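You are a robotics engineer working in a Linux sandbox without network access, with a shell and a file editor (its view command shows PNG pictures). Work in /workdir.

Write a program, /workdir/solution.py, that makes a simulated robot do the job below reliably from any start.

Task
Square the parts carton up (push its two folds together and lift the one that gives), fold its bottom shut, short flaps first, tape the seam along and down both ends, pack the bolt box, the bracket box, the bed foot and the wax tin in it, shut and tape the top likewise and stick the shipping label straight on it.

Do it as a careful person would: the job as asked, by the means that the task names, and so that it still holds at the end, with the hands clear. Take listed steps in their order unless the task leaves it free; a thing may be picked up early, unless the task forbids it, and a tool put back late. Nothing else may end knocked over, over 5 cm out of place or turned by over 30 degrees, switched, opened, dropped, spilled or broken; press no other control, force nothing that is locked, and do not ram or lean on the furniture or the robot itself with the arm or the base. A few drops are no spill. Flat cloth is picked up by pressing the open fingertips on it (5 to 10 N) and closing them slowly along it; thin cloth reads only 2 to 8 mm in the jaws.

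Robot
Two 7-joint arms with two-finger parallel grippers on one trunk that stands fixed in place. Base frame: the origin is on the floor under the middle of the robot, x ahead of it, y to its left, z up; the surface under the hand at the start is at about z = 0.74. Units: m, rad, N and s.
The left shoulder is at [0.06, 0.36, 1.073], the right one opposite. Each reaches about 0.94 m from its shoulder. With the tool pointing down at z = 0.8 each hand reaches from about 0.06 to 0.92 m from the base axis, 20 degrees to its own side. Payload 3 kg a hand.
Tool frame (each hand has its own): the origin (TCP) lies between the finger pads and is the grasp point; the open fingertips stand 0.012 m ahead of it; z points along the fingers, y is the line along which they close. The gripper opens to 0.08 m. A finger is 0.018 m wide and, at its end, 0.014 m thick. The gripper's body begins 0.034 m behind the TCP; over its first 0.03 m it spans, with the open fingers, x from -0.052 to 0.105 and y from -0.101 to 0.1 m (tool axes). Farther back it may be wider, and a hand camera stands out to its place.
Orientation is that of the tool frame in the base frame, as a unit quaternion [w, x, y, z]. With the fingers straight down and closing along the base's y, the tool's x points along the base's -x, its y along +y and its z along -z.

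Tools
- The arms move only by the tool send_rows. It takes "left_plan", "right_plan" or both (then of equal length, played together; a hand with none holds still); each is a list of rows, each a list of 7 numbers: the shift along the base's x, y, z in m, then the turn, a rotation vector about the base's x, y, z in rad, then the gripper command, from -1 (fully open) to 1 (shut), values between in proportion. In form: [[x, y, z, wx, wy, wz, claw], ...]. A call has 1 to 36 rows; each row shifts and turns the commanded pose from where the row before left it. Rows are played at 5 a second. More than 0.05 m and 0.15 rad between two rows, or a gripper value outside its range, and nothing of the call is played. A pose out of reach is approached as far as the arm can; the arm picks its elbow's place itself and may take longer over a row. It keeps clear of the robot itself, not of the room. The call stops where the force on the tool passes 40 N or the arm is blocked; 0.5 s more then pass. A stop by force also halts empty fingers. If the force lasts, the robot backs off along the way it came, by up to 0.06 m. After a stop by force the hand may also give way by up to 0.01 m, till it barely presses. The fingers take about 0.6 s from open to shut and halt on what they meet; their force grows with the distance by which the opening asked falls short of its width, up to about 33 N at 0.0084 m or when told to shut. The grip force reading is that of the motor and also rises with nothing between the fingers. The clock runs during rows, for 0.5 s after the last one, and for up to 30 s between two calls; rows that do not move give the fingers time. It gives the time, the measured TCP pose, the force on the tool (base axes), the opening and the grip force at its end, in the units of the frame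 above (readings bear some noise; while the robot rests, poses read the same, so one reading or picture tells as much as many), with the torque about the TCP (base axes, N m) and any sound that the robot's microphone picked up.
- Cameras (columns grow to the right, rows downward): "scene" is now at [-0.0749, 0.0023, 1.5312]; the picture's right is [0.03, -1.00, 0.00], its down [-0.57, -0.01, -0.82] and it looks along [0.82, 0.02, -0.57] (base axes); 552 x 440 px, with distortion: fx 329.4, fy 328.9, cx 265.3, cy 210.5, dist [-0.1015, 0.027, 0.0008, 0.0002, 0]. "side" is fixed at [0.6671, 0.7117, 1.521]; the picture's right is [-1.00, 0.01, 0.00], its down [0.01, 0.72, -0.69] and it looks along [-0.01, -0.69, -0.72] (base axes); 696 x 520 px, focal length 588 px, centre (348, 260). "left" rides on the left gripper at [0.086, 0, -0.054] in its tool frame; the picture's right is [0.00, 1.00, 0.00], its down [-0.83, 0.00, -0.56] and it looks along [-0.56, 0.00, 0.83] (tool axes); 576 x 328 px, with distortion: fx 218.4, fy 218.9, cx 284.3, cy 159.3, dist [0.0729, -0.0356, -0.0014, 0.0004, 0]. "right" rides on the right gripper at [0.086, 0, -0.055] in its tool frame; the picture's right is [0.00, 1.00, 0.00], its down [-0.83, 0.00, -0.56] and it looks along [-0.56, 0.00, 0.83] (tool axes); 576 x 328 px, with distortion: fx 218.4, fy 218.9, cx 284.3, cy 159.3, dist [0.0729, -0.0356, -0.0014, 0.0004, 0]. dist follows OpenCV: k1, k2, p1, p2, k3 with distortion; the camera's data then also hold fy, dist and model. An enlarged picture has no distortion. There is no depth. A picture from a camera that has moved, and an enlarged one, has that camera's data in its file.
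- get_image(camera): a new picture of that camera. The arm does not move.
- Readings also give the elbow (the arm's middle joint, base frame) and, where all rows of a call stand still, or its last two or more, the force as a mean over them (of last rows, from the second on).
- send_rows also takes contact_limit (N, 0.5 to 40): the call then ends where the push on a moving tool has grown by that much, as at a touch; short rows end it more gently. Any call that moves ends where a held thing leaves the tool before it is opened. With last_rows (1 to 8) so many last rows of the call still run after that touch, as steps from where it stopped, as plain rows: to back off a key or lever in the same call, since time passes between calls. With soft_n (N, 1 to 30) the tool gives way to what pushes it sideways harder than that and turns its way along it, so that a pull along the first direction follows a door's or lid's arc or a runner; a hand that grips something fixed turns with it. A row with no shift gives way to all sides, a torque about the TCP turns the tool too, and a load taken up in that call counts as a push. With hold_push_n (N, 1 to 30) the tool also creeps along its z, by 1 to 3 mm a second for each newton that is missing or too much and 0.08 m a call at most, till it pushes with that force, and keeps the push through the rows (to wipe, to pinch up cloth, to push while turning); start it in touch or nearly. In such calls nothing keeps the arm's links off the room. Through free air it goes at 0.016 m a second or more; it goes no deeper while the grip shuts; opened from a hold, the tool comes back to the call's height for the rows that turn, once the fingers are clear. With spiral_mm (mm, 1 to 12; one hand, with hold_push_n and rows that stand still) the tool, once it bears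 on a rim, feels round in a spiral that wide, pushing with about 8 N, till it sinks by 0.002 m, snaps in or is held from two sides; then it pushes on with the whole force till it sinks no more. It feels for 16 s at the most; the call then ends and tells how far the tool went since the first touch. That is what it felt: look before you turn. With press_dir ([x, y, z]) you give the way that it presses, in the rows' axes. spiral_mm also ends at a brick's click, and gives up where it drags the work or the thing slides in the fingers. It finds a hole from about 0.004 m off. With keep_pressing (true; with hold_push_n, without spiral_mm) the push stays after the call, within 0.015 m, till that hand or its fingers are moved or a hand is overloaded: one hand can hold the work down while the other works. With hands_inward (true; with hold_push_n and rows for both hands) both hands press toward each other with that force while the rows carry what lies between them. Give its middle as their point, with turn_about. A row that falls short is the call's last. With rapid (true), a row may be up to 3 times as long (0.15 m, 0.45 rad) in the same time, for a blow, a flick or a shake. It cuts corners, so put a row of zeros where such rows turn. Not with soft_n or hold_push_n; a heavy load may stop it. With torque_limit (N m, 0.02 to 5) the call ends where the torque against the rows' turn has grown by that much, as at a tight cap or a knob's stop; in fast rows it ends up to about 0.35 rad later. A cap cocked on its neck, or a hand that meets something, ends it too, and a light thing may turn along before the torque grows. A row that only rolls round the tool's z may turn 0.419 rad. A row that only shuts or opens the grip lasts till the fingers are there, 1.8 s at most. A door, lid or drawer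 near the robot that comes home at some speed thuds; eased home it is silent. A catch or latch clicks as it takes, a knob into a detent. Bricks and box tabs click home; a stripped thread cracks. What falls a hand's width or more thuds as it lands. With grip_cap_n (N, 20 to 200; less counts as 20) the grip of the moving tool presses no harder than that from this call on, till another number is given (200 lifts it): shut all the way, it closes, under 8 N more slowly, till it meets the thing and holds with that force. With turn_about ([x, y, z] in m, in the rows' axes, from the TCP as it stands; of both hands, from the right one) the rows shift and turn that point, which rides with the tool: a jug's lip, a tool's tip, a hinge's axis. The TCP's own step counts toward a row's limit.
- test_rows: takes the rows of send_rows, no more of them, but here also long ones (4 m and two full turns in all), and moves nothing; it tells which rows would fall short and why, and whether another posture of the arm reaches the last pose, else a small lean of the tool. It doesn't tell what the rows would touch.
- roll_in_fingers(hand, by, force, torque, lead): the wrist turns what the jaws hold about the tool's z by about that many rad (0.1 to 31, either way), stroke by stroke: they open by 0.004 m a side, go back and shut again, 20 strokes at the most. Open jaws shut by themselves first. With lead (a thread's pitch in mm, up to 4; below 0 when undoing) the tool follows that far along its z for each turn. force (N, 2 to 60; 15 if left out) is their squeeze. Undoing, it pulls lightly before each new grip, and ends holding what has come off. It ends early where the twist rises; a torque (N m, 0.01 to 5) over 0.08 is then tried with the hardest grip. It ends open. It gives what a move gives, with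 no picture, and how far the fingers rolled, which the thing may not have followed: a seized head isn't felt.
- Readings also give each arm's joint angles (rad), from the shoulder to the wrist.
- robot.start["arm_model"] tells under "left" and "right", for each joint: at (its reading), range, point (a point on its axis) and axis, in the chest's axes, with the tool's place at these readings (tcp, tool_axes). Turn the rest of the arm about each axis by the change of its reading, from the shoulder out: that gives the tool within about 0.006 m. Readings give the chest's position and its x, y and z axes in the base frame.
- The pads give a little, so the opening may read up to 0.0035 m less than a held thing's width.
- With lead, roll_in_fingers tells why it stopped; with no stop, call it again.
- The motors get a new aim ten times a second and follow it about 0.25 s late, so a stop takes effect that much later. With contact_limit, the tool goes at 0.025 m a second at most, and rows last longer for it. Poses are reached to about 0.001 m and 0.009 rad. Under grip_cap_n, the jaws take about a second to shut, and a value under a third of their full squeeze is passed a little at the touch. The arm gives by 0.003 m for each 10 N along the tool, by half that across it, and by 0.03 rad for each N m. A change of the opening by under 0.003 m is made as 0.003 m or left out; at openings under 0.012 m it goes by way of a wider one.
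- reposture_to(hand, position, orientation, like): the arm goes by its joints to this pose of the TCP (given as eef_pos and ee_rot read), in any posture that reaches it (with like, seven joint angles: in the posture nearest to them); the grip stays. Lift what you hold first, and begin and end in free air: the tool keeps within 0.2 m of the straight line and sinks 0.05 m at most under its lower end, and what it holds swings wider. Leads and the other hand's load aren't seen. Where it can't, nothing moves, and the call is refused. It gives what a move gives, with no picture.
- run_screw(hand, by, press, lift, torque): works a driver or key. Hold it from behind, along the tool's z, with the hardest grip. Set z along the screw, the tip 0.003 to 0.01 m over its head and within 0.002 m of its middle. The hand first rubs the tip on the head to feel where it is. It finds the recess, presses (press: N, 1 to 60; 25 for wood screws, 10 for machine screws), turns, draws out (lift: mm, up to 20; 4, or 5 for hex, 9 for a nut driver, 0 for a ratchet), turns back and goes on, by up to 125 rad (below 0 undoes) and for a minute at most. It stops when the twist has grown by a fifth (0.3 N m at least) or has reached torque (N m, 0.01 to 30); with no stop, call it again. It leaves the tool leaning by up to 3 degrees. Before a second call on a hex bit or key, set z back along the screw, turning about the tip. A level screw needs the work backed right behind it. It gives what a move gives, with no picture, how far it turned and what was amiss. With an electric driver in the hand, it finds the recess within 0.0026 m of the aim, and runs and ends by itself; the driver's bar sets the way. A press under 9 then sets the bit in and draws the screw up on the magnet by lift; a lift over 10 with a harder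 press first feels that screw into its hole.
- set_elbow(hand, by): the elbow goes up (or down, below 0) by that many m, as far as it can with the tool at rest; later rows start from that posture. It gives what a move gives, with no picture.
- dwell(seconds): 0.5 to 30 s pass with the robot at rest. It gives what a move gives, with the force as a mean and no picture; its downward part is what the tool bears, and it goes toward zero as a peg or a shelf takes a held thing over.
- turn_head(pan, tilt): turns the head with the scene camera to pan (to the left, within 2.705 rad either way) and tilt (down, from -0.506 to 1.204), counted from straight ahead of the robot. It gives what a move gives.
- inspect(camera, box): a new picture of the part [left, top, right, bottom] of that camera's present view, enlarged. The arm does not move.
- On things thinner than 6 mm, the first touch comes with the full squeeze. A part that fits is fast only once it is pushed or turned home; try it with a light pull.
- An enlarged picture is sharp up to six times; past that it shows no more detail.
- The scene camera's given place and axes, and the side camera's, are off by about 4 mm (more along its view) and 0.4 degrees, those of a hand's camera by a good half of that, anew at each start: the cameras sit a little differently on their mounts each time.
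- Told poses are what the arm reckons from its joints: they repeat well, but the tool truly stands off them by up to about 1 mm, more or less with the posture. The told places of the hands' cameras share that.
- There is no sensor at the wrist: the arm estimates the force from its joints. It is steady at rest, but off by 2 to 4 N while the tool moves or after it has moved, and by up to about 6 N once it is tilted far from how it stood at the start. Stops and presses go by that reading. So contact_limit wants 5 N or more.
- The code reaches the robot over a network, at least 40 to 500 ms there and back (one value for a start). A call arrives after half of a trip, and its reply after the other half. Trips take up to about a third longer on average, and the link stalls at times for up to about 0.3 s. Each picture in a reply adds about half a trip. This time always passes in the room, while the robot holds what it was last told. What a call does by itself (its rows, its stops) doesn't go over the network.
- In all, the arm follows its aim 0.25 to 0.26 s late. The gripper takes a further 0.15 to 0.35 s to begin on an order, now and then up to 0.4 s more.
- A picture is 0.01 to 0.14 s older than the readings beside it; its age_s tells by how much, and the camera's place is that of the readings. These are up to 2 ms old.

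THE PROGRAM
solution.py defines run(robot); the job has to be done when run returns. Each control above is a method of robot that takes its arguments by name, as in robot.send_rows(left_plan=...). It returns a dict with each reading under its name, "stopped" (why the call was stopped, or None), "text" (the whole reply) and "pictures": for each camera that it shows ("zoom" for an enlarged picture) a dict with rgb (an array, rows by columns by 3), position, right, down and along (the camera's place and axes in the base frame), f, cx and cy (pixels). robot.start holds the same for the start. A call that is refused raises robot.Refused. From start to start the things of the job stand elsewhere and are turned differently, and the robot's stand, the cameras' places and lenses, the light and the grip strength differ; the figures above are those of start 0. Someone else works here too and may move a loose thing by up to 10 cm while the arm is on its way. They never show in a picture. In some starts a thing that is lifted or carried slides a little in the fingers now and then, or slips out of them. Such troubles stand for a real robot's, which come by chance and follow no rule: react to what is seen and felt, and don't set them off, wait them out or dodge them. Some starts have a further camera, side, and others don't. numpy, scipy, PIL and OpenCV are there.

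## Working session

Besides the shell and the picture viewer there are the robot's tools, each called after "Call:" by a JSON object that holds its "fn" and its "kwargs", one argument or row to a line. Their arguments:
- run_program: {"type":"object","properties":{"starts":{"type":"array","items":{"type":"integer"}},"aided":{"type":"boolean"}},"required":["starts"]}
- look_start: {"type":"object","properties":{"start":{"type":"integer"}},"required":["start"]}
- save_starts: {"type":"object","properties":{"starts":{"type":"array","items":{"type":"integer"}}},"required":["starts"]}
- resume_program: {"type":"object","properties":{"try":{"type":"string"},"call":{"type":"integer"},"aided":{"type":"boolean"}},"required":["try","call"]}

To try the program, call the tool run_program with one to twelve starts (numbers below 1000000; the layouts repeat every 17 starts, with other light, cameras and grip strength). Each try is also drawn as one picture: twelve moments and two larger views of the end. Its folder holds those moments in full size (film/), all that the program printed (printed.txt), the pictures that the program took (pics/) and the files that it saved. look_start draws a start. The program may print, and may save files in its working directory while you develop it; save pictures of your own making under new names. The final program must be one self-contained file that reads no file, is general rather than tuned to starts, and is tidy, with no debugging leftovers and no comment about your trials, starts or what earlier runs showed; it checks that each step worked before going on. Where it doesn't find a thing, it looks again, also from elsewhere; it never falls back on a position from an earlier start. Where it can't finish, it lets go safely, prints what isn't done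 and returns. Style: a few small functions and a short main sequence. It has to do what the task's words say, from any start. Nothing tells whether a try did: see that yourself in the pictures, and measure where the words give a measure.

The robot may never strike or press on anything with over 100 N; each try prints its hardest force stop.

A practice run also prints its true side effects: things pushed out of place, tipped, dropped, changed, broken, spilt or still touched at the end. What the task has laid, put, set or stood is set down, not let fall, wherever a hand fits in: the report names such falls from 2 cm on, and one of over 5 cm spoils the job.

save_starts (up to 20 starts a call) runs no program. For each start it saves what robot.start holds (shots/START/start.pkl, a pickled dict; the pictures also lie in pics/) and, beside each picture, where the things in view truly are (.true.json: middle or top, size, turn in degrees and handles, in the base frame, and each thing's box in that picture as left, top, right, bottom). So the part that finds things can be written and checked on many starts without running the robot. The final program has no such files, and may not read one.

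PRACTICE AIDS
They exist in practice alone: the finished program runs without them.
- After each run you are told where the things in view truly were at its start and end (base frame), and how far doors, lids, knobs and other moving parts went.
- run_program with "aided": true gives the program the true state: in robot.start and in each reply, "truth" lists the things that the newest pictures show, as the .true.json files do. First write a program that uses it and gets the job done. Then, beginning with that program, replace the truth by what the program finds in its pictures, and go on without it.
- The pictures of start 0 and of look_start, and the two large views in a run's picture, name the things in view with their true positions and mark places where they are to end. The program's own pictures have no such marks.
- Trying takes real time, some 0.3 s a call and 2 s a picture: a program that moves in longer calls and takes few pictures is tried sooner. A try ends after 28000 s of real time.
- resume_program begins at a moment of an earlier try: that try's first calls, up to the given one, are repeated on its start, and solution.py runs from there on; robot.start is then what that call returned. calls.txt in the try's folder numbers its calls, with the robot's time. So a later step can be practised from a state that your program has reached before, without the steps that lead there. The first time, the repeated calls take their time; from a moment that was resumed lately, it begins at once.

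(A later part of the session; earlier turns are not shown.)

```bash
cd /workdir/dev/src; cat 70_job.py; cat 90_dev.py
```

```text
# ---------------------------------------------------------------- the job

FLAT, TUBE = Lying(0, 0), Lying(0, 0, opening=90)
# The angles of the long and the short flaps at each stage.
RAISED, SHORT_IN, FOLDED, TAPED = (0, 0), (0, 95), (40, 95), (90, 95)
HALF_OPENED, OPENED, OPENED_SHORT_IN = (SPREAD, 0), (SPREAD, -42), (SPREAD, 95)
VIEWPOINTS = (0.15, 0, -0.08), (0.02, 0.16, -0.05), (0.1, -0.07, -0.02), (-0.07, 0.05, 0)


class Job:
    """The robot and what it has seen."""

    def __init__(self, robot):
        self.rig = Rig(robot)
        self.scene = self.seen_at = self.carton = None
        self.loose = [GUN, FEEDER, *ITEMS]
        self.places, self.lies = {}, {}  # where, and which way up, each loose thing was last seen
        self.astray = set()              # the names of those that may have fallen
        self.contents = None             # how the carton looked inside before the last try at an item
        self.rim = UPSIDE_DOWN
        self.gun_rest = None
        self.label_rubbed = False

    def scenes(self):
        """The table from above and then, for as long as more are asked for, also from elsewhere."""
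        if self.seen_at is not self.rig.state:
            self.rig.home()
            self.scene, self.seen_at = Scene(self.rig.pictures(BOTH)), self.rig.state
        scene = self.scene
        yield scene
        for shift in VIEWPOINTS:
            self.rig.move(**{hand: shifted(HOME[hand], np.multiply(shift, (1, side, 1))) for hand, side in SIDE.items()})
            scene = Scene(self.rig.pictures(BOTH), scene.views)
            yield scene

    def see_carton(self, *stages):
        shapes = [stage if isinstance(stage, Lying) else Carton(0, 0, 0, self.rim, *stage) for stage in stages]
        for scene in self.scenes():
            self.carton = scene.carton(shapes)
            if self.carton:
                return self.carton
        raise Failed("cannot find the carton")

    def find(self, thing, scene):
        """Notes how and where the thing lies, if it is in view."""
        astray = thing.name in self.astray
        others = [(place, [corners(part) for part in parts])
                  for place, parts in self.obstacles(thing, self.loose if astray else (GUN, FEEDER))]
        ways = [thing, *FALLEN.get(thing.name, [])] if astray else [thing]
        found = scene.thing(ways, [(self.carton, carton_solids(self.carton)), *others])
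        if found:
            self.lies[thing.name], self.places[thing.name] = found
        return found

    def survey(self, needed):
        """Notes where the loose things are, and returns those that it does not see.

        Those that are `needed` are looked at from further sides if they are missing or seem to have fallen over.
        """
        unsure = self.loose
        for scene in self.scenes():
            missing = [thing for thing in unsure if not self.find(thing, scene)]
            unsure = [thing for thing in unsure if thing in needed
                      and (thing in missing or self.lies[thing.name] is not thing and len(scene.views) < 6)]
            if not unsure:
                break
        return missing

    def locate(self, *things):
        for thing in self.survey(things):
            if thing in things:
                raise Failed(f"cannot find the {thing.name}")

    def confirm(self, hand, thing):
        """A close look from the hand that is about to take the thing."""
        place = self.places[thing.name]
        seen = Scene(self.rig.pictures([hand])).thing_near(self.lies[thing.name], place)
        if not seen or not seen.near(place, 0.018, 15):
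            raise Snag(f"the {thing.name} is no longer there")
        self.astray.add(thing.name)
        return seen

    def obstacles(self, but=None, among=None):
        return [(self.places[thing.name], self.lies[thing.name].parts) for thing in among or self.loose
                if thing.name in self.places and thing is not but]

    def beside_gun(self):
        """The least y at which the standing carton is out of the gun's way."""
        return (self.gun_rest or self.places[GUN.name]).y + 0.245

    def spot(self):
        """The carton opened on the work spot: out of the gun's way, but no farther from the right shoulder."""
        aside = max(self.beside_gun() - SPOT.y, 0)
        return Carton(SPOT.x - 0.5 * aside, SPOT.y + aside, SPOT.yaw, UPRIGHT, *OPENED)

    def flat_spot(self):
        return Place(0.615, np.clip(self.beside_gun() + 0.035, -0.055, 0.11), 90)


def shift_carton(job, goal):
    job.contents = None
    (drag_shut if job.carton.long_flaps > 20 else shift_by_flap)(job.rig, job.carton, goal)


def make_room(job, place):
    """Shifts the standing carton as far from `place` as the hands and the other things allow."""
    carton, body = job.carton, [Part(2 * HALF_L, 2 * HALF_W, WALL)]
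    points = np.vstack([outline(*obstacle) for obstacle in job.obstacles()])
    goals = [replace(carton, x=x, y=y, yaw=SPOT.yaw)
             for x, y in product((0.645, 0.68, 0.715), np.arange(job.beside_gun(), 0.3, 0.03))]
    goals = [goal for goal in goals if goal.distance(carton) > 0.05
             and all(play(hand, on_long_flap(goal, side, 0, 0)) > 0.02 for hand, side in SIDE.items())
             and distances(points, [(carton.toward(goal, share), body) for share in (0.33, 0.67, 1)]).min() > 0.008]
    if not goals:
        raise Failed("no hand gets at a thing beside the carton")
    shift_carton(job, max(goals, key=place.distance))


def move_item(job, item, grasp, way):
    rig, lie, clear = job.rig, job.lies[item.name], 0.88 if isinstance(job.carton, Lying) else 0.97
    rig.travel(clear, **{grasp.hand: shifted(grasp.pick, 0.035 * Z - 0.03 * grasp.pick.R[:, 2], OPEN)})
    seen = job.confirm(grasp.hand, item)
    grasp = grasp._replace(pick=carried(grasp.pick, job.places.pop(item.name), seen))
    grip_item(rig, lie, seen, grasp.hand, grasp.pick)
    carry(rig, grasp, way, clear)
    if lie is item:
        job.astray.remove(item.name)


def free_places(job, start, obstacles):
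    """Clear places on the table; first those that are roomy, near `start` and not across the carton from it."""
    points = np.array(list(product(np.arange(0.62, 0.87, 0.04), np.arange(-0.5, 0.51, 0.04), [TABLE])))
    clearance = np.minimum(distances(points, [*obstacles, as_obstacle(job.spot())]), job.scene.inside_table(points) + 0.02)
    across = np.min([distances(way, [as_obstacle(job.carton)]) for way in np.linspace(start.point(), points, 8)], axis=0) < 0.01
    order = np.argsort(0.15 * np.linalg.norm(points - start.point(), axis=1) - np.minimum(clearance, 0.11) + 0.03 * across)
    return [Place(*points[k, :2]) for k in order if clearance[k] > 0.075]


def make_ready(job, item, room):
    """Returns True if the item can be packed at the work spot with this much room; else tips or fetches it."""
    lie, place, others = job.lies[item.name], job.places[item.name], job.obstacles(but=item)
    obstacles = [*others, as_obstacle(job.carton)]
    if on_edge(lie):
        tip_over(job.rig, lie, place, obstacles)
    elif plan_packing(item, place, job.spot(), others).room < room:
        move_item(job, item, plan_fetching(item, place, job.spot(), obstacles, free_places(job, place, obstacles)), [0.04 * Z])
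    else:
        return True


def restore_gun(job):
    """Makes the next move that brings a fallen gun back to where and how it lay."""
    lie, gun = job.lies[GUN.name], job.places[GUN.name]
    obstacles = [*job.obstacles(but=GUN), as_obstacle(job.carton, 0.015)]
    if on_edge(lie):
        return tip_over(job.rig, lie, gun, obstacles)
    room, pick, flip = plan_hanging(lie, gun, obstacles)
    if room < 0.002:
        return drag_gun(job.rig, lie, gun, within_reach(lie, gun, obstacles), obstacles)
    job.rig.travel(1.05, right=shifted(pick, 0.035 * Z - 0.03 * pick.R[:, 2], OPEN))
    hang_and_lay(job.rig, carried(pick, gun, job.confirm("right", GUN)), laying_down(job.gun_rest, flip))


def gun_in_place(job):
    """Whether the gun lies as it did or, if it is still to be used, near enough to that to be taken as it is."""
    gun = job.places[GUN.name]
    handy = (not job.scene.tape_along(job.carton)
             and room_at("right", on_gun(gun), [*job.obstacles(but=GUN), as_obstacle(job.carton)]) > 0.01)
    return job.lies[GUN.name] is GUN and gun.near(job.gun_rest or gun, 0.09 if handy else 0.035, 20, period=360)


def is_taped(job):
    carton = job.see_carton(TAPED)
    if not job.scene.tape_along(carton):
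        return False
    job.rig.travel(**{hand: facing_end(carton, side) for hand, side in SIDE.items()})
    return Scene(job.rig.pictures(BOTH)).tape_down_ends(carton)


# Each step looks first. It returns True if it sees its work done, and otherwise does the next part of it.

def lay_out(job):
    """Brings the flat carton to where both hands get at its folds."""
    flat = job.see_carton(FLAT).flat()
    job.locate(*(thing for thing in job.loose if thing.name not in job.places))
    if flat.near(job.flat_spot(), 0.02, 6):
        return True
    job.rig.travel(**{hand: on_flat(flat, side, 0.12, OPEN) for hand, side in SIDE.items()})
    seen = Scene(job.rig.pictures(BOTH)).carton([FLAT])
    if not seen or not seen.flat().near(flat, 0.02, 10):
        raise Snag("the carton is no longer there")
    slide_flat(job.rig, flat, job.flat_spot())


def gather(job):
    """While the carton is still flat, fetches the items that it would later bar the way to."""
    job.see_carton(FLAT)
    job.locate(*ITEMS)
    for item in sorted(ITEMS, key=lambda item: -job.places[item.name].x):
        with suppress(Cramped):
            if not make_ready(job, item, 0.005):
                return False
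    return True


def square(job):
    lying = job.see_carton(FLAT, TUBE)
    if lying.opening > 75:
        return True
    if not lying.flat().near(job.flat_spot(), 0.04, 12):
        lay_out(job)
    else:
        break_open(job.rig, lying.flat())
        square_up(job.rig, job.see_carton(FLAT).flat())


def stand(job):
    carton = job.see_carton(FLAT, TUBE, RAISED)
    if isinstance(carton, Carton):
        return True
    if square(job):
        stand_up(job.rig, carton, job.spot())


def shut(job):
    carton = job.see_carton(RAISED, SHORT_IN, FOLDED, OPENED, OPENED_SHORT_IN)
    if carton.long_flaps > 20:
        return True
    if not carton.near(job.spot(), 0.015, 6):
        shift_carton(job, job.spot())
    elif carton.short_flaps < 30:
        fold_short_flaps(job.rig, carton)
    else:
        fold_long_flaps(job.rig, carton)


def tape(job):
    rig, carton = job.rig, job.see_carton(FOLDED, TAPED)
    if GUN in job.survey([GUN]):
        raise Cramped(carton)
    if not gun_in_place(job):
        return restore_gun(job)
    if not carton.near(job.spot(), 0.028, 12):
        return drag_shut(rig, carton, job.spot())
    if is_taped(job):
        return True
    hold_shut(rig, carton)
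    reach_gun(rig, job.places[GUN.name])
    gun = job.confirm("right", GUN)
    job.gun_rest = job.gun_rest or gun
    hold = grip_gun(rig, gun)
    try:
        lay_tape(rig, carton, lift_gun(rig, gun, hold))
    finally:
        rig.back_off(["left"])
        put_gun_back(rig, carton, job.gun_rest, hold)


def turn(job):
    carton = job.see_carton(TAPED)
    if np.median(job.scene.seam(carton)) < 0.28:
        job.rim = UPRIGHT
        return True
    turn_over(job.rig, carton, job.spot())


def spread(job):
    carton = job.see_carton(RAISED, HALF_OPENED, OPENED)
    if not carton.near(job.spot(), 0.015, 6):
        shift_carton(job, job.spot())
    elif carton.long_flaps > SPREAD + 20:
        spread_long_flaps(job.rig, carton)
    elif carton.short_flaps > -22:
        spread_short_flaps(job.rig, carton)
    else:
        return True


def pack(job, item):
    carton = job.see_carton(OPENED)
    contents = job.scene.contents(carton)
    filled = job.contents is not None and (np.abs(contents - job.contents).max(axis=3) > 0.15).mean() > 0.05
    missing = item in job.survey([] if filled and item.name not in job.astray else [item])
    if missing and filled:
        job.loose.remove(item)
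        job.contents = None
        return True
    job.contents = contents
    if missing:
        raise Cramped(carton)
    grasp = plan_packing(item, job.places[item.name], carton, job.obstacles(but=item))
    if grasp.room > 0.002 and not on_edge(job.lies[item.name]):
        move_item(job, item, grasp, way_into(carton, item))
    elif make_ready(job, item, 0.012 if carton.near(job.spot(), 0.015, 6) else 0.005):
        shift_carton(job, job.spot())


def label(job):
    rig, carton = job.rig, job.see_carton(TAPED)
    stuck = job.scene.thing_near(STUCK_LABEL, Place(*carton.point(0, LABEL_ACROSS)[:2], carton.yaw))
    if not stuck:
        job.locate(FEEDER)
        reach_label(rig, job.places[FEEDER.name])
        take_label(rig, see_label(rig, job.places[FEEDER.name]))
        stick_label(rig, carton)
    elif not stuck.near(carton, 0.08, 8):
        raise Failed("the label sits askew")
    elif job.label_rubbed:
        return True
    rub_label(rig, carton)
    job.label_rubbed = True


STEPS = [("lay the flat carton out", lay_out), ("bring the parts within reach", gather),
         ("square the carton up", square), ("stand it on end", stand),
         ("fold its bottom shut", shut), ("tape the bottom", tape),
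         ("turn the carton over", turn), ("open its top", spread),
         *((f"pack the {item.name}", partial(pack, item=item)) for item in ITEMS),
         ("fold the top shut", shut), ("tape the top", tape), ("stick the label on", label)]


def attempt(job, step):
    try:
        return step(job)
    except Cramped as cramped:
        make_room(job, *cramped.args)


def complete(job, step):
    """Repeats the step till it sees its work done, backing off after each snag."""
    snags = []
    for _ in range(30):
        try:
            if attempt(job, step):
                return
        except (Snag, job.rig.robot.Refused) as snag:
            snags.append(snag)
            job.rig.back_off()
            if len(snags) > 9:
                break
    raise Failed(snags[-1] if snags else "it does not come out right")


def run(robot):
    job = Job(robot)
    for number, (_, step) in enumerate(STEPS):
        try:
            complete(job, step)
        except Failed as reason:
            with suppress(Snag, robot.Refused):
                job.rig.home()
            print(f"Stopped: {reason}. Not done:", "; ".join(name for name, _ in STEPS[number:]))
            return
    print("The carton is packed, taped and labelled.")


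# ================================================================ development harness
import pickle, time, sys, os
np.set_printoptions(precision=3, suppress=True, linewidth=200)
_LOG = open('log.txt', 'w')
def log(*a): print(*a, file=_LOG, flush=True)
FIRST = 0; LAST = 99; EXTRA_CAMS = (); CALLS = [0]
_move = Rig.move
def _logged(self, *a, **k):
    try:
        _move(self, *a, **k)
    except Snag as e:
        f = sys._getframe(1)
        while f.f_code.co_name in ('both', 'travel', 'grip', 'press', '_press_logged', 'feel_end', '<lambda>'): f = f.f_back
        log('!  STOP', f.f_code.co_name, f.f_lineno, 'call', CALLS[0], str(e)[:200]); raise
    finally:
        f = sys._getframe(1)
        while f.f_code.co_name in ('both', 'travel', 'grip', 'press', '_press_logged', 'feel_end', '<lambda>'): f = f.f_back
        o = '.%5.1f #%d %s%s' % (self.state['t'], CALLS[0], f.f_code.co_name[:12], '' if sys._getframe(1) is f else '/' + sys._getframe(1).f_code.co_name[:2])
        show = False
        for h in SIDE:
            if h in k:
                F = np.array(self.state[h + '_wrist_force']); e = (self.pose(h).p - self.aim[h].p) * 1e3
                r = Rotation.from_matrix(self.pose(h).R @ self.aim[h].R.T).magnitude()
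                if np.abs(F).max() > 5 or np.abs(e).max() > 2.5 or r > 0.04 or sys._getframe(1).f_code.co_name == 'grip':
                    show = True
                    o += ' %s F%d,%d,%d e%.0f,%.0f,%.0f g%.1f' % (h[0], *F.round(), *e, self.gap(h) * 1e3) + (' r%.2f' % r if r > 0.04 else '')
        snd = [l for l in self.state['text'].split('\n') if 'sound' in l or 'short' in l]
        if show or snd: log(('!' if snd else '') + o, *[x[:100] for x in snd])
Rig.move = _logged
_N = [0]; TRUTH = {}; SEEN = {}
def _pictures(self, cameras):
    T = {}; P = {}
    for c in (*cameras, *(EXTRA_CAMS if len(cameras) > 1 else ())):
        r = self.robot.get_image(camera=c); t = r.get('truth') or []
        for x in (t.get('things', []) if isinstance(t, dict) else t): T[x['name']] = x
        P[c] = r['pictures'][c]
    _N[0] += 1; TRUTH.clear(); TRUTH.update(T); tag = sys._getframe(1).f_code.co_name
    pickle.dump((P, T, {h: (*self.pose(h)[:2], self.gap(h)) for h in SIDE}, STEP[0]), open('L%02d_%s.pkl' % (_N[0], STEP[0]), 'wb'))
    o = ''
    for k, x in T.items():
        if 'centre' in x and 'tilt' in x and not k.startswith('parts carton'):
            v = np.r_[x['centre'], x['yaw'], x['tilt']]
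            if k in SEEN and (np.abs(v - SEEN[k])[:3].max() > 0.004 or abs(v[4] - SEEN[k][4]) > 5): o += ' | %s %.3f,%.3f,%.3f y%.0f t%.0f' % (k, *v)
            SEEN[k] = v
    if 'parts carton' in T: o = fmt(true_any(T)) + o
    log('%5.1f #%d L%02d %s %s' % (self.state['t'], CALLS[0], _N[0], STEP[0] + ('' if tag == 'scenes' else '*'), o))
    return [P[c] for c in cameras]
Rig.pictures = _pictures
def true_any(T):
    f = T['parts carton']; c = np.array(f['centre'])
    a = next((v['now'] if ('left' in k or 'right' in k) else 180 - v['now'] for k, v in T.items() if k.endswith('wall') and 'now' in v), None)
    if not 60 < f['tilt'] < 120:
        p = Place(*c[:2], f['yaw']).facing(90); a = 0 if a is None else a
        return Lying(*p.point(-0.075 * cos(a))[:2], p.yaw, a)
    a = 88 if a is None else a
    n = spin(Z, f['yaw']) @ Y
    n = n * np.sign(n @ (np.mean([v.get('centre', v.get('top')) for k, v in T.items() if k.startswith('parts carton ') and 'front' not in k] or [c], 0) - c))
    down = c[2] > 0.83; u = np.cross(n, Z) * (1 if down else -1)
    m = c + HALF_W * (n * sin(a) + u * cos(a)); w = 'bottom' if down else 'top'
    def mean(*names):
        v = [T['parts carton %s %s flap' % (k, w)]['now'] for k in names if 'parts carton %s %s flap' % (k, w) in T]
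        return float(np.mean(v)) if v else 90.
    return Carton(m[0], m[1], f['yaw'], UPSIDE_DOWN if down else UPRIGHT, mean('front', 'back'), mean('left', 'right'), a - 90).facing(-45)
def fmt(p): return ' '.join('%s%.3f' % (k[:1], v) if k in ('x', 'y') else '%s%.0f' % (k[:2], v) if k != 'rim' else 'UP' if v < 0.88 else 'DN' for k, v in vars(p).items())
_see=Job.see_carton
def _see_logged(self, *stages):
    f = _see(self, *stages); o = '   saw ' + fmt(f).replace(' sk0', '')
    if 'parts carton' in TRUTH:
        c = true_any(TRUTH); e = 1e3 * (f.x - c.x), 1e3 * (f.y - c.y), wrap(f.yaw - c.yaw, 180)
        o = ('!' if np.hypot(*e[:2]) > 6 or abs(e[2]) > 3 or type(f) != type(c) else ' ') + '  saw %s e%.0f,%.0f,%.1f' % (fmt(f).split(' ', 3)[3].replace(' sk0', ''), *e)
    log(o); return f
Job.see_carton = _see_logged
def _err(thing, p):
    x = TRUTH.get(thing.name)
    if not x or not p: return None
    return 1e3 * (p.x - x['centre'][0]), 1e3 * (p.y - x['centre'][1]), wrap(p.yaw - x['yaw'], 360 if thing is GUN else 180) * (len(thing.headings) > 1)
_find = Job.find
def _find_logged(self, thing, scene):
    r = _find(self, thing, scene); p = r and r[1]; e = _err(thing, p)
    if r and (r[0] is not thing or thing is GUN and self.gun_rest and not p.near(self.gun_rest, 0.02, 10, 360)): log('!  FALLEN', thing.name, [w is r[0] for w in (thing, *FALLEN.get(thing.name, []))].index(True), len(scene.views), fmt(p))
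    elif e and (np.hypot(*e[:2]) > 12 or abs(e[2]) > 8): log('!  found', thing.name, 'e%.0f,%.0f,%.0f' % e)
    return r
Job.find = _find_logged
_near = Scene.thing_near
def _near_logged(self, thing, place):
    p = _near(self, thing, place); e = _err(FEEDER if thing is STUCK_LABEL else thing, p)
    log('   near', thing.name, p and 'moved %.0f,%.0f,%.0f' % (1e3 * (p.x - place.x), 1e3 * (p.y - place.y), p.yaw - place.yaw), 'e%.1f,%.1f,%.1f' % e if e else ''); return p
Scene.thing_near = _near_logged
for _name, _st in (('seam', [(a, 0) for a in np.linspace(-0.09, 0.09, 10)]), ('tape_down_ends', [(sd * 0.1136, d) for sd in (1, -1) for d in (0.015, 0.025, 0.04, 0.055)])):
    def _w(self, c, f=getattr(Scene, _name), st=_st, n=_name):
        log('  ', n, *['%d' % (100 * self.yellowing(c, *a)) for a in st]); return f(self, c)
    setattr(Scene, _name, _w)
_pack = pack
def pack(job, item):
    if job.contents is not None:
        next(job.scenes()); c = job.scene.contents(job.scene.carton([Carton(0, 0, 0, job.rim, *OPENED)]))
        log('   changed', (np.abs(c - job.contents).max(axis=3) > 0.15).mean(axis=(1, 2)).round(2))
    return _pack(job, item)
STEPS = [(n, partial(pack, item=st.keywords['item']) if isinstance(st, partial) else st) for n, st in STEPS]
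_see_hold = see_hold; TOP = [0]; _climb = climb
def climb(*a):
    r = _climb(*a); TOP[0] = r[0]; return r
_see_label = see_label
def see_label(rig, label):
    p = _see_label(rig, label); e = _err(FEEDER, p); log('   label', e and 'e%.1f,%.1f,%.1f' % e, 'm%.2f' % TOP[0]); return p
_make_room = make_room
def make_room(job, place):
    log('!  CRAMPED', fmt(place)); _make_room(job, place)
for _name in 'tip_over', 'drag_gun', 'hang_and_lay', 'drag_shut':
    def _w(*a, f=globals()[_name], n=_name):
        log('!  ' + n, *[fmt(x) for x in a if isinstance(x, Place)]); return f(*a)
    globals()[_name] = _w
def true_hold(rig):
    x = TRUTH.get(GUN.name)
    if not x: return ''
    P = rig.pose('right'); fr = P.R @ tool(90, -67).T; c, h = [1e3 * fr.T @ (np.array(v) - P.p) for v in (x['centre'], x['handles'][0])]
    return 'true al%.1f y%.1f sag%.1f' % (11 - (c[2] + h[2]) / 2, c[1], -np.degrees(np.arctan2(h[1] - c[1], h[2] - c[2])))
def see_hold(rig, start, **k):
    h = _see_hold(rig, start, **k); log('   hold al%.1f ac%.1f up%.1f sag%.1f' % (1e3 * h.along, 1e3 * h.across, 1e3 * h.up, h.sag), true_hold(rig), 'gap %.1f m%.2f' % (1e3 * rig.gap('right'), TOP[0])); return h
_lay = lay_tape
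def lay_tape(rig, carton, hold):
    _lay(rig, carton, hold)
_press = Rig.press
def _press_logged(self, hand, pose, give, *a):
    d = _press(self, hand, pose, give, *a)
    if a: log('   felt wall %.1f' % (1e3 * d - 11))
    return d
Rig.press = _press_logged
_stick = stick_label
def stick_label(rig, carton):
    rig.pictures(['left']); _stick(rig, carton)
def project(P, pts):
    d = np.asarray(pts, float) - P['position']
    z = d @ P['along']; x = d @ P['right'] / z; y = d @ P['down'] / z
    if P.get('dist') is not None:
        k1, k2, p1, p2, k3 = P['dist']; r2 = x * x + y * y; s = 1 + k1 * r2 + k2 * r2 * r2 + k3 * r2 ** 3
        x, y = x * s + 2 * p1 * x * y + p2 * (r2 + 2 * x * x), y * s + p1 * (r2 + 2 * y * y) + 2 * p2 * x * y
    return np.stack([P['cx'] + P['f'] * x, P['cy'] + P.get('fy', P['f']) * y], -1)
STEP = ['']
_complete = complete
def complete(job, step):
    STEP[0] = getattr(step, '__name__', None) or 'pack' + step.keywords['item'].name[:3].strip()
    def logged(job):
        try: return step(job)
        except (Snag, job.rig.robot.Refused) as e: log('!  SNAG', type(e).__name__, str(e)[:200]); raise
    _complete(job, logged)
_move_item = move_item
def move_item(job, item, g, *a):
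    lean = [np.degrees(np.arcsin(p.R[2, 0])) for p in (g.pick, g.put)]
    log('   grasp %s %s y%d>%d d%d>%d roll%d r%d to %s' % (item.name, g.hand[0], wrist_yaw(g.hand, g.pick.R), wrist_yaw(g.hand, g.put.R), *np.round(lean), np.degrees(np.arcsin(g.pick.R[2, 1])), 1e3 * g.room, g.put.p))
    _move_item(job, item, g, *a)
class Counted:
    def __init__(s, robot): s._r = robot; s.start = robot.start; s.Refused = robot.Refused
    def __getattr__(s, name):
        def call(**k):
            CALLS[0] += 1; return getattr(s._r, name)(**k)
        return call
def prepare(job): pass
def finish(job): pass
def run(robot):
    robot = Counted(robot)
    if 'left_eef_pos' not in robot.start: robot.start = robot.dwell(seconds=0.5)
    job = Job(robot); rig = job.rig
    for h in SIDE:
        rig.aim[h] = rig.aim[h]._replace(gap=SHUT if rig.state[h + '_grasp_force'] > 10 else min(rig.gap(h), OPEN))
    try:
        prepare(job)
        for _, step in STEPS[FIRST:LAST]: complete(job, step)
        finish(job); log('DONE t=%.0f' % rig.state['t'])
    except Exception as e:
        import traceback; tb = traceback.extract_tb(e.__traceback__)
        log('! EXC', repr(e)[:200], [(f.name, f.lineno) for f in tb][1:])
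```

```bash
cd /workdir; dev/mk t0.py && echo ok
```

```text
ok
```

Call:
{"fn": "run_program", "kwargs": {
  "starts": [41,42,43,44,45,46,47,48,49,50,51,52],
  "aided": true
}}

```text
start 41: the program ran to its end; ended at 1011 s after 453 calls; force stops 0; side effects: none; picture: runs/062_start41/film.png
truly, at the start (base frame, m): parts carton middle [0.657, 0.13, 0.742], turned -72.0 degrees; bolt box middle [0.698, 0.413, 0.756], turned -99.0 degrees; parts carton inside top [0.614, 0.116, 0.818], turned -72.0 degrees; bracket box middle [0.811, -0.325, 0.757], turned 24.0 degrees; bed foot middle [0.905, 0.266, 0.758], turned 133.0 degrees; wax tin middle [0.669, -0.32, 0.752], turned 17.0 degrees; shipping label middle [0.931, 0.38, 0.815], turned -92.0 degrees; red tape gun middle [0.764, -0.171, 0.769], turned 10.0 degrees; parts carton back bottom flap middle [0.618, -0.04, 0.751], turned to 0.0 degrees (shut 90.0, open 0.0); parts carton left wall middle [0.646, 0.163, 0.748], turned to 2.0 degrees (shut 90.0, open 0.0); parts carton left bottom flap middle [0.565, 0.137, 0.748], turned to 0.0 degrees (shut 90.0, open 0.0); parts carton back wall middle [0.702, -0.013, 0.751], turned to 178.0 degrees (shut 90.0, open 0.0); parts carton left top flap middle [0.727, 0.189, 0.748], turned to 0.0 degrees (shut 90.0, open 0.0); parts carton right top flap middle [0.794, -0.021, 0.744], turned to -0.0 degrees (shut 90.0, open 0.0); parts carton front bottom flap middle [0.572, 0.103, 0.742], turned to 0.0 degrees (shut 90.0, open 0.0); parts carton front top flap middle [0.741, 0.156, 0.742], turned to 0.0 degrees (shut 90.0, open 0.0)
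truly, at the end (base frame, m): parts carton middle [0.564, 0.039, 0.866], turned -48.0 degrees; bolt box middle [0.698, 0.413, 0.756], turned -99.0 degrees; parts carton inside top [0.621, 0.091, 0.911], turned -48.0 degrees; bracket box middle [0.811, -0.325, 0.757], turned 24.0 degrees; bed foot middle [0.862, 0.22, 0.758], turned 134.0 degrees; wax tin middle [0.669, -0.32, 0.752], turned 17.0 degrees; shipping label middle [0.931, 0.38, 0.815], turned -92.0 degrees; parts carton front bottom flap middle [0.587, 0.06, 0.94], turned to 53.3 degrees (shut 90.0, open 0.0); parts carton back bottom flap middle [0.659, 0.118, 0.94], turned to 53.4 degrees (shut 90.0, open 0.0); parts carton left bottom flap middle [0.572, 0.142, 0.913], turned to 89.6 degrees (shut 90.0, open 0.0); parts carton left wall middle [0.548, 0.171, 0.866], turned to 87.4 degrees (shut 90.0, open 0.0); parts carton right bottom flap middle [0.674, 0.035, 0.909], turned to 95.8 degrees (shut 90.0, open 0.0); parts carton back wall middle [0.682, 0.138, 0.866], turned to 92.6 degrees (shut 90.0, open 0.0); parts carton right wall middle [0.699, 0.006, 0.866], turned to 87.4 degrees (shut 90.0, open 0.0); red tape gun middle [0.704, -0.182, 0.769], turned 10.0 degrees; parts carton left top flap middle [0.548, 0.171, 0.782], turned to -0.0 degrees (shut 90.0, open 0.0)
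truly, parts that move: parts carton back bottom flap turns from 90 (shut) to 0 (open) degrees: 0 at the start, -2.3 to 90.5 on the way, 53.4 at the end; parts carton left wall turns from 90 (shut) to 0 (open) degrees: 2 at the start, 2 to 135.1 on the way, 87.4 at the end; parts carton left bottom flap turns from 90 (shut) to 0 (open) degrees: 0 at the start, 0 to 155.7 on the way, 89.6 at the end; parts carton back wall turns from 90 (shut) to 0 (open) degrees: 178 at the start, 45 to 178 on the way, 92.6 at the end; parts carton left top flap turns from 90 (shut) to 0 (open) degrees: 0 at the start, 0 to 0 on the way, -0 at the end; parts carton right top flap turns from 90 (shut) to 0 (open) degrees: -0 at the start, -0 to -0 on the way, -0 at the end; parts carton front bottom flap turns from 90 (shut) to 0 (open) degrees: 0 at the start, -1.5 to 90.4 on the way, 53.3 at the end; parts carton front top flap turns from 90 (shut) to 0 (open) degrees: 0 at the start, 0 to 1.7 on the way, 0.9 at the end

start 42: the program ran to its end; ended at 760 s after 378 calls; force stops 1, the hardest at 40 N; side effects: none; picture: runs/062_start42/film.png
truly, at the start (base frame, m): parts carton middle [0.679, 0.177, 0.742], turned -75.0 degrees; bolt box middle [0.865, 0.285, 0.756], turned 134.0 degrees; parts carton inside top [0.636, 0.166, 0.818], turned -75.0 degrees; bracket box middle [0.849, -0.395, 0.757], turned -141.0 degrees; bed foot middle [0.603, 0.403, 0.758], turned 99.0 degrees; wax tin middle [0.626, -0.375, 0.752], turned -24.0 degrees; shipping label middle [0.842, 0.443, 0.815], turned -110.0 degrees; red tape gun middle [0.764, -0.221, 0.769], turned 10.0 degrees; parts carton right bottom flap middle [0.646, -0.023, 0.744], turned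 to -0.0 degrees (shut 90.0, open 0.0); parts carton back bottom flap middle [0.633, 0.01, 0.751], turned to 0.0 degrees (shut 90.0, open 0.0); parts carton back wall middle [0.719, 0.033, 0.751], turned to 178.0 degrees (shut 90.0, open 0.0); parts carton back top flap middle [0.804, 0.056, 0.751], turned to 0.0 degrees (shut 90.0, open 0.0); parts carton left bottom flap middle [0.588, 0.189, 0.748], turned to 0.0 degrees (shut 90.0, open 0.0); parts carton left wall middle [0.67, 0.211, 0.748], turned to 2.0 degrees (shut 90.0, open 0.0); parts carton front bottom flap middle [0.594, 0.154, 0.742], turned to 0.0 degrees (shut 90.0, open 0.0); parts carton left top flap middle [0.752, 0.233, 0.748], turned to 0.0 degrees (shut 90.0, open 0.0)
truly, at the end (base frame, m): parts carton middle [0.61, -0.009, 0.792], turned 135.0 degrees; bolt box middle [0.683, 0.072, 0.759], turned -134.0 degrees; parts carton inside top [0.664, 0.046, 0.748], turned 135.0 degrees; bracket box middle [0.685, 0.071, 0.792], turned -134.0 degrees; bed foot middle [0.63, 0.015, 0.761], turned 100.0 degrees; wax tin middle [0.63, 0.016, 0.792], turned -69.0 degrees; shipping label middle [0.642, 0.026, 0.845], turned -134.0 degrees; parts carton right top flap middle [0.611, 0.101, 0.836], turned to 94.1 degrees (shut 90.0, open 0.0); parts carton front top flap middle [0.637, 0.018, 0.843], turned to 90.2 degrees (shut 90.0, open 0.0); parts carton back top flap middle [0.687, 0.078, 0.843], turned to 90.3 degrees (shut 90.0, open 0.0); parts carton left top flap middle [0.713, -0.005, 0.839], turned to 90.1 degrees (shut 90.0, open 0.0); parts carton right wall middle [0.583, 0.127, 0.792], turned to 87.5 degrees (shut 90.0, open 0.0)
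truly, parts that move: parts carton right bottom flap turns from 90 (shut) to 0 (open) degrees: -0 at the start, -0 to 168.3 on the way, 90.9 at the end; parts carton back bottom flap turns from 90 (shut) to 0 (open) degrees: 0 at the start, -2.2 to 90.5 on the way, 90 at the end; parts carton back wall turns from 90 (shut) to 0 (open) degrees: 178 at the start, 45 to 178 on the way, 92.5 at the end; parts carton back top flap turns from 90 (shut) to 0 (open) degrees: 0 at the start, -116 to 90.4 on the way, 90.3 at the end; parts carton left bottom flap turns from 90 (shut) to 0 (open) degrees: 0 at the start, 0 to 158.9 on the way, 89.7 at the end; parts carton left wall turns from 90 (shut) to 0 (open) degrees: 2 at the start, 2 to 135.1 on the way, 87.5 at the end; parts carton front bottom flap turns from 90 (shut) to 0 (open) degrees: 0 at the start, -1.5 to 90.4 on the way, 90 at the end; parts carton left top flap turns from 90 (shut) to 0 (open) degrees: 0 at the start, -77.9 to 158.8 on the way, 90.1 at the end

start 43: the program ran to its end; ended at 1143 s after 479 calls; force stops 2, the hardest at 40 N; side effects: none; picture: runs/062_start43/film.png
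truly, at the start (base frame, m): parts carton middle [0.693, 0.081, 0.742], turned -89.0 degrees; bolt box middle [0.655, 0.387, 0.756], turned 45.0 degrees; parts carton inside top [0.649, 0.08, 0.818], turned -89.0 degrees; bracket box middle [0.797, -0.498, 0.757], turned -118.0 degrees; bed foot middle [0.691, 0.24, 0.758], turned -91.0 degrees; wax tin middle [0.644, -0.488, 0.752], turned -151.0 degrees; shipping label middle [0.886, 0.2, 0.815], turned -89.0 degrees; parts carton left bottom flap middle [0.607, 0.114, 0.748], turned to 0.0 degrees (shut 90.0, open 0.0); parts carton left wall middle [0.692, 0.116, 0.748], turned to 2.0 degrees (shut 90.0, open 0.0); parts carton front bottom flap middle [0.604, 0.079, 0.742], turned to 0.0 degrees (shut 90.0, open 0.0); parts carton right bottom flap middle [0.612, -0.106, 0.744], turned to -0.0 degrees (shut 90.0, open 0.0); parts carton left top flap middle [0.777, 0.118, 0.748], turned to 0.0 degrees (shut 90.0, open 0.0); parts carton back bottom flap middle [0.608, -0.071, 0.751], turned to 0.0 degrees (shut 90.0, open 0.0); parts carton front top flap middle [0.782, 0.083, 0.742], turned to 0.0 degrees (shut 90.0, open 0.0); parts carton right wall middle [0.697, -0.104, 0.744], turned to 2.0 degrees (shut 90.0, open 0.0); parts carton back wall middle [0.697, -0.069, 0.751], turned to 178.0 degrees (shut 90.0, open 0.0)
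truly, at the end (base frame, m): parts carton middle [0.609, -0.014, 0.792], turned 136.0 degrees; bolt box middle [0.679, 0.064, 0.759], turned 46.0 degrees; parts carton inside top [0.662, 0.041, 0.748], turned 136.0 degrees; bracket box middle [0.683, 0.069, 0.792], turned -135.0 degrees; bed foot middle [0.626, 0.012, 0.761], turned -120.0 degrees; wax tin middle [0.629, 0.012, 0.792], turned -164.0 degrees; shipping label middle [0.639, 0.016, 0.845], turned -133.0 degrees; parts carton right top flap middle [0.608, 0.096, 0.835], turned to 96.3 degrees (shut 90.0, open 0.0); parts carton front top flap middle [0.635, 0.013, 0.843], turned to 90.3 degrees (shut 90.0, open 0.0); parts carton back top flap middle [0.685, 0.073, 0.843], turned to 90.3 degrees (shut 90.0, open 0.0); parts carton left top flap middle [0.712, -0.009, 0.839], turned to 90.5 degrees (shut 90.0, open 0.0); parts carton right wall middle [0.58, 0.122, 0.792], turned to 87.4 degrees (shut 90.0, open 0.0)
truly, parts that move: parts carton left bottom flap turns from 90 (shut) to 0 (open) degrees: 0 at the start, 0 to 158.9 on the way, 89.7 at the end; parts carton left wall turns from 90 (shut) to 0 (open) degrees: 2 at the start, 2 to 135.1 on the way, 87.4 at the end; parts carton front bottom flap turns from 90 (shut) to 0 (open) degrees: 0 at the start, -1.4 to 90.4 on the way, 90 at the end; parts carton right bottom flap turns from 90 (shut) to 0 (open) degrees: -0 at the start, -0 to 167.7 on the way, 92.9 at the end; parts carton left top flap turns from 90 (shut) to 0 (open) degrees: 0 at the start, -78.9 to 157 on the way, 90.5 at the end; parts carton back bottom flap turns from 90 (shut) to 0 (open) degrees: 0 at the start, -2.4 to 90.5 on the way, 90 at the end; parts carton front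 top flap turns from 90 (shut) to 0 (open) degrees: 0 at the start, -116.9 to 90.4 on the way, 90.3 at the end; parts carton right wall turns from 90 (shut) to 0 (open) degrees: 2 at the start, 2 to 135.1 on the way, 87.4 at the end

start 44: the program ran to its end; ended at 752 s after 367 calls; force stops 0; side effects: none; picture: runs/062_start44/film.png
truly, at the start (base frame, m): parts carton middle [0.715, 0.195, 0.742], turned -90.0 degrees; bolt box middle [0.601, 0.412, 0.756], turned -167.0 degrees; parts carton inside top [0.67, 0.195, 0.818], turned -90.0 degrees; bracket box middle [0.824, -0.357, 0.757], turned -27.0 degrees; bed foot middle [0.941, 0.259, 0.758], turned 156.0 degrees; wax tin middle [0.671, -0.371, 0.752], turned 0.0 degrees; shipping label middle [0.856, 0.43, 0.815], turned -90.0 degrees; parts carton back bottom flap middle [0.626, 0.045, 0.751], turned to 0.0 degrees (shut 90.0, open 0.0); red tape gun middle [0.764, -0.171, 0.769], turned 10.0 degrees; parts carton back wall middle [0.715, 0.045, 0.751], turned to 178.0 degrees (shut 90.0, open 0.0); parts carton left bottom flap middle [0.63, 0.23, 0.748], turned to 0.0 degrees (shut 90.0, open 0.0); parts carton back top flap middle [0.804, 0.045, 0.751], turned to 0.0 degrees (shut 90.0, open 0.0); parts carton front bottom flap middle [0.626, 0.195, 0.742], turned to 0.0 degrees (shut 90.0, open 0.0); parts carton left wall middle [0.715, 0.23, 0.748], turned to 2.0 degrees (shut 90.0, open 0.0)
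truly, at the end (base frame, m): parts carton middle [0.59, 0.024, 0.792], turned 136.0 degrees; bolt box middle [0.658, 0.103, 0.759], turned 46.0 degrees; parts carton inside top [0.643, 0.08, 0.748], turned 136.0 degrees; bracket box middle [0.661, 0.106, 0.792], turned 47.0 degrees; bed foot middle [0.608, 0.052, 0.761], turned 126.0 degrees; wax tin middle [0.61, 0.051, 0.792], turned 1.0 degrees; shipping label middle [0.619, 0.058, 0.845], turned -133.0 degrees; parts carton right top flap middle [0.588, 0.134, 0.836], turned to 94.4 degrees (shut 90.0, open 0.0); parts carton back top flap middle [0.665, 0.112, 0.843], turned to 90.3 degrees (shut 90.0, open 0.0); parts carton front top flap middle [0.616, 0.052, 0.843], turned to 90.3 degrees (shut 90.0, open 0.0); parts carton right wall middle [0.56, 0.159, 0.792], turned to 87.5 degrees (shut 90.0, open 0.0); parts carton left top flap middle [0.693, 0.03, 0.839], turned to 90.0 degrees (shut 90.0, open 0.0); parts carton back wall middle [0.692, 0.139, 0.792], turned to 92.5 degrees (shut 90.0, open 0.0)
truly, parts that move: parts carton back bottom flap turns from 90 (shut) to 0 (open) degrees: 0 at the start, -2.4 to 90.5 on the way, 90 at the end; parts carton back wall turns from 90 (shut) to 0 (open) degrees: 178 at the start, 45 to 178 on the way, 92.5 at the end; parts carton left bottom flap turns from 90 (shut) to 0 (open) degrees: 0 at the start, 0 to 154.9 on the way, 89.7 at the end; parts carton back top flap turns from 90 (shut) to 0 (open) degrees: 0 at the start, -112.9 to 90.4 on the way, 90.3 at the end; parts carton front bottom flap turns from 90 (shut) to 0 (open) degrees: 0 at the start, -1.4 to 90.4 on the way, 90 at the end; parts carton left wall turns from 90 (shut) to 0 (open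) degrees: 2 at the start, 2 to 135.1 on the way, 87.5 at the end; parts carton left top flap turns from 90 (shut) to 0 (open) degrees: 0 at the start, -76 to 157.3 on the way, 90 at the end; parts carton front top flap turns from 90 (shut) to 0 (open) degrees: 0 at the start, -113.7 to 90.4 on the way, 90.3 at the end

start 45: the program ran to its end; ended at 1187 s after 531 calls; force stops 0; side effects: none; picture: runs/062_start45/film.png
truly, at the start (base frame, m): parts carton middle [0.699, -0.121, 0.743], turned -113.0 degrees; bolt box middle [0.747, 0.271, 0.756], turned 21.0 degrees; parts carton inside top [0.657, -0.105, 0.82], turned -113.0 degrees; bracket box middle [0.755, -0.56, 0.757], turned -68.0 degrees; bed foot middle [0.858, 0.355, 0.758], turned 97.0 degrees; wax tin middle [0.632, -0.541, 0.752], turned -118.0 degrees; shipping label middle [0.886, 0.173, 0.815], turned -95.0 degrees; parts carton back bottom flap middle [0.559, -0.226, 0.751], turned to 0.0 degrees (shut 90.0, open 0.0); parts carton right bottom flap middle [0.549, -0.259, 0.744], turned to 0.0 degrees (shut 90.0, open 0.0); parts carton left bottom flap middle [0.634, -0.056, 0.75], turned to 0.0 degrees (shut 90.0, open 0.0); parts carton back wall middle [0.641, -0.26, 0.751], turned to 178.0 degrees (shut 90.0, open 0.0); parts carton right wall middle [0.628, -0.292, 0.744], turned to 2.0 degrees (shut 90.0, open 0.0); parts carton front bottom flap middle [0.617, -0.087, 0.743], turned to 0.0 degrees (shut 90.0, open 0.0); parts carton back top flap middle [0.723, -0.294, 0.752], turned to 0.0 degrees (shut 90.0, open 0.0); parts carton left wall middle [0.712, -0.089, 0.75], turned to 2.0 degrees (shut 90.0, open 0.0); label feeder middle [0.916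, 0.171, 0.777], turned -95.0 degrees
truly, at the end (base frame, m): parts carton middle [0.581, 0.013, 0.866], turned -50.0 degrees; bolt box middle [0.747, 0.271, 0.756], turned 21.0 degrees; parts carton inside top [0.64, 0.063, 0.911], turned -50.0 degrees; bracket box middle [0.755, -0.56, 0.757], turned -68.0 degrees; bed foot middle [0.858, 0.355, 0.758], turned 97.0 degrees; wax tin middle [0.632, -0.541, 0.752], turned -118.0 degrees; shipping label middle [0.886, 0.173, 0.815], turned -95.0 degrees; parts carton front bottom flap middle [0.605, 0.033, 0.94], turned to 53.3 degrees (shut 90.0, open 0.0); parts carton back bottom flap middle [0.679, 0.088, 0.94], turned to 53.3 degrees (shut 90.0, open 0.0); parts carton left bottom flap middle [0.593, 0.116, 0.913], turned to 90.1 degrees (shut 90.0, open 0.0); parts carton left wall middle [0.57, 0.146, 0.866], turned to 87.4 degrees (shut 90.0, open 0.0); parts carton right bottom flap middle [0.691, 0.005, 0.91], turned to 95.3 degrees (shut 90.0, open 0.0); parts carton back wall middle [0.703, 0.107, 0.866], turned to 92.6 degrees (shut 90.0, open 0.0); red tape gun middle [0.707, -0.38, 0.769], turned 10.0 degrees; parts carton right wall middle [0.714, -0.025, 0.866], turned to 87.4 degrees (shut 90.0, open 0.0); parts carton left top flap middle [0.57, 0.146, 0.782], turned to -0.0 degrees (shut 90.0, open 0.0)
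truly, parts that move: parts carton back bottom flap turns from 90 (shut) to 0 (open) degrees: 0 at the start, -2.3 to 90.4 on the way, 53.3 at the end; parts carton right bottom flap turns from 90 (shut) to 0 (open) degrees: 0 at the start, 0 to 168 on the way, 95.3 at the end; parts carton left bottom flap turns from 90 (shut) to 0 (open) degrees: 0 at the start, -0.2 to 157.5 on the way, 90.1 at the end; parts carton back wall turns from 90 (shut) to 0 (open) degrees: 178 at the start, 45 to 178 on the way, 92.6 at the end; parts carton right wall turns from 90 (shut) to 0 (open) degrees: 2 at the start, 2 to 135.1 on the way, 87.4 at the end; parts carton front bottom flap turns from 90 (shut) to 0 (open) degrees: 0 at the start, -1.5 to 90.3 on the way, 53.3 at the end; parts carton back top flap turns from 90 (shut) to 0 (open) degrees: 0 at the start, -0.8 to 1.8 on the way, 0.8 at the end; parts carton left wall turns from 90 (shut) to 0 (open) degrees: 2 at the start, 2 to 135.1 on the way, 87.4 at the end

start 46: the program ran to its end; ended at 894 s after 429 calls; force stops 0; side effects: none; picture: runs/062_start46/film.png
truly, at the start (base frame, m): parts carton middle [0.715, 0.045, 0.742], turned -90.0 degrees; bolt box middle [0.611, 0.328, 0.756], turned -166.0 degrees; parts carton inside top [0.67, 0.045, 0.818], turned -90.0 degrees; bracket box middle [0.864, -0.484, 0.757], turned 118.0 degrees; bed foot middle [0.852, 0.394, 0.758], turned -37.0 degrees; wax tin middle [0.68, -0.487, 0.752], turned 27.0 degrees; shipping label middle [0.856, 0.28, 0.815], turned -90.0 degrees; parts carton back bottom flap middle [0.626, -0.105, 0.751], turned to 0.0 degrees (shut 90.0, open 0.0); parts carton back wall middle [0.715, -0.105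, 0.751], turned to 178.0 degrees (shut 90.0, open 0.0); parts carton left bottom flap middle [0.63, 0.08, 0.748], turned to 0.0 degrees (shut 90.0, open 0.0); red tape gun middle [0.764, -0.321, 0.769], turned 10.0 degrees; parts carton back top flap middle [0.804, -0.105, 0.751], turned to 0.0 degrees (shut 90.0, open 0.0); parts carton left wall middle [0.715, 0.08, 0.748], turned to 2.0 degrees (shut 90.0, open 0.0); parts carton front bottom flap middle [0.626, 0.045, 0.742], turned to 0.0 degrees (shut 90.0, open 0.0); label feeder middle [0.886, 0.28, 0.777], turned -90.0 degrees; parts carton left top flap middle [0.8, 0.08, 0.748], turned to 0.0 degrees (shut 90.0, open 0.0)
truly, at the end (base frame, m): parts carton middle [0.601, -0.008, 0.866], turned -45.0 degrees; bolt box middle [0.611, 0.328, 0.756], turned -166.0 degrees; parts carton inside top [0.655, 0.047, 0.911], turned -45.0 degrees; bracket box middle [0.864, -0.484, 0.757], turned 118.0 degrees; bed foot middle [0.852, 0.394, 0.758], turned -37.0 degrees; wax tin middle [0.68, -0.487, 0.752], turned 27.0 degrees; shipping label middle [0.856, 0.28, 0.815], turned -90.0 degrees; parts carton front bottom flap middle [0.622, 0.014, 0.94], turned to 53.3 degrees (shut 90.0, open 0.0); parts carton back bottom flap middle [0.692, 0.075, 0.94], turned to 53.4 degrees (shut 90.0, open 0.0); parts carton left bottom flap middle [0.603, 0.095, 0.913], turned to 90.6 degrees (shut 90.0, open 0.0); parts carton left wall middle [0.578, 0.124, 0.866], turned to 87.4 degrees (shut 90.0, open 0.0); parts carton right bottom flap middle [0.71, -0.006, 0.91], turned to 95.3 degrees (shut 90.0, open 0.0); parts carton back wall middle [0.713, 0.097, 0.866], turned to 92.6 degrees (shut 90.0, open 0.0); red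 tape gun middle [0.769, -0.322, 0.769], turned 10.0 degrees; parts carton right wall middle [0.736, -0.034, 0.866], turned to 87.4 degrees (shut 90.0, open 0.0); parts carton left top flap middle [0.578, 0.124, 0.782], turned to -0.0 degrees (shut 90.0, open 0.0)
truly, parts that move: parts carton back bottom flap turns from 90 (shut) to 0 (open) degrees: 0 at the start, -2.3 to 90.5 on the way, 53.4 at the end; parts carton back wall turns from 90 (shut) to 0 (open) degrees: 178 at the start, 45 to 178 on the way, 92.6 at the end; parts carton left bottom flap turns from 90 (shut) to 0 (open) degrees: 0 at the start, 0 to 158.8 on the way, 90.6 at the end; parts carton back top flap turns from 90 (shut) to 0 (open) degrees: 0 at the start, 0 to 1.6 on the way, 0.8 at the end; parts carton left wall turns from 90 (shut) to 0 (open) degrees: 2 at the start, 2 to 135.1 on the way, 87.4 at the end; parts carton front bottom flap turns from 90 (shut) to 0 (open) degrees: 0 at the start, -1.5 to 90.4 on the way, 53.3 at the end; parts carton left top flap turns from 90 (shut) to 0 (open) degrees: 0 at the start, 0 to 0 on the way, -0 at the end; parts carton front top flap turns from 90 (shut) to 0 (open) degrees: 0 at the start, 0 to 1.9 on the way, 1.4 at the end

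start 47: the program ran to its end; ended at 1106 s after 479 calls; force stops 0; side effects: none; picture: runs/062_start47/film.png
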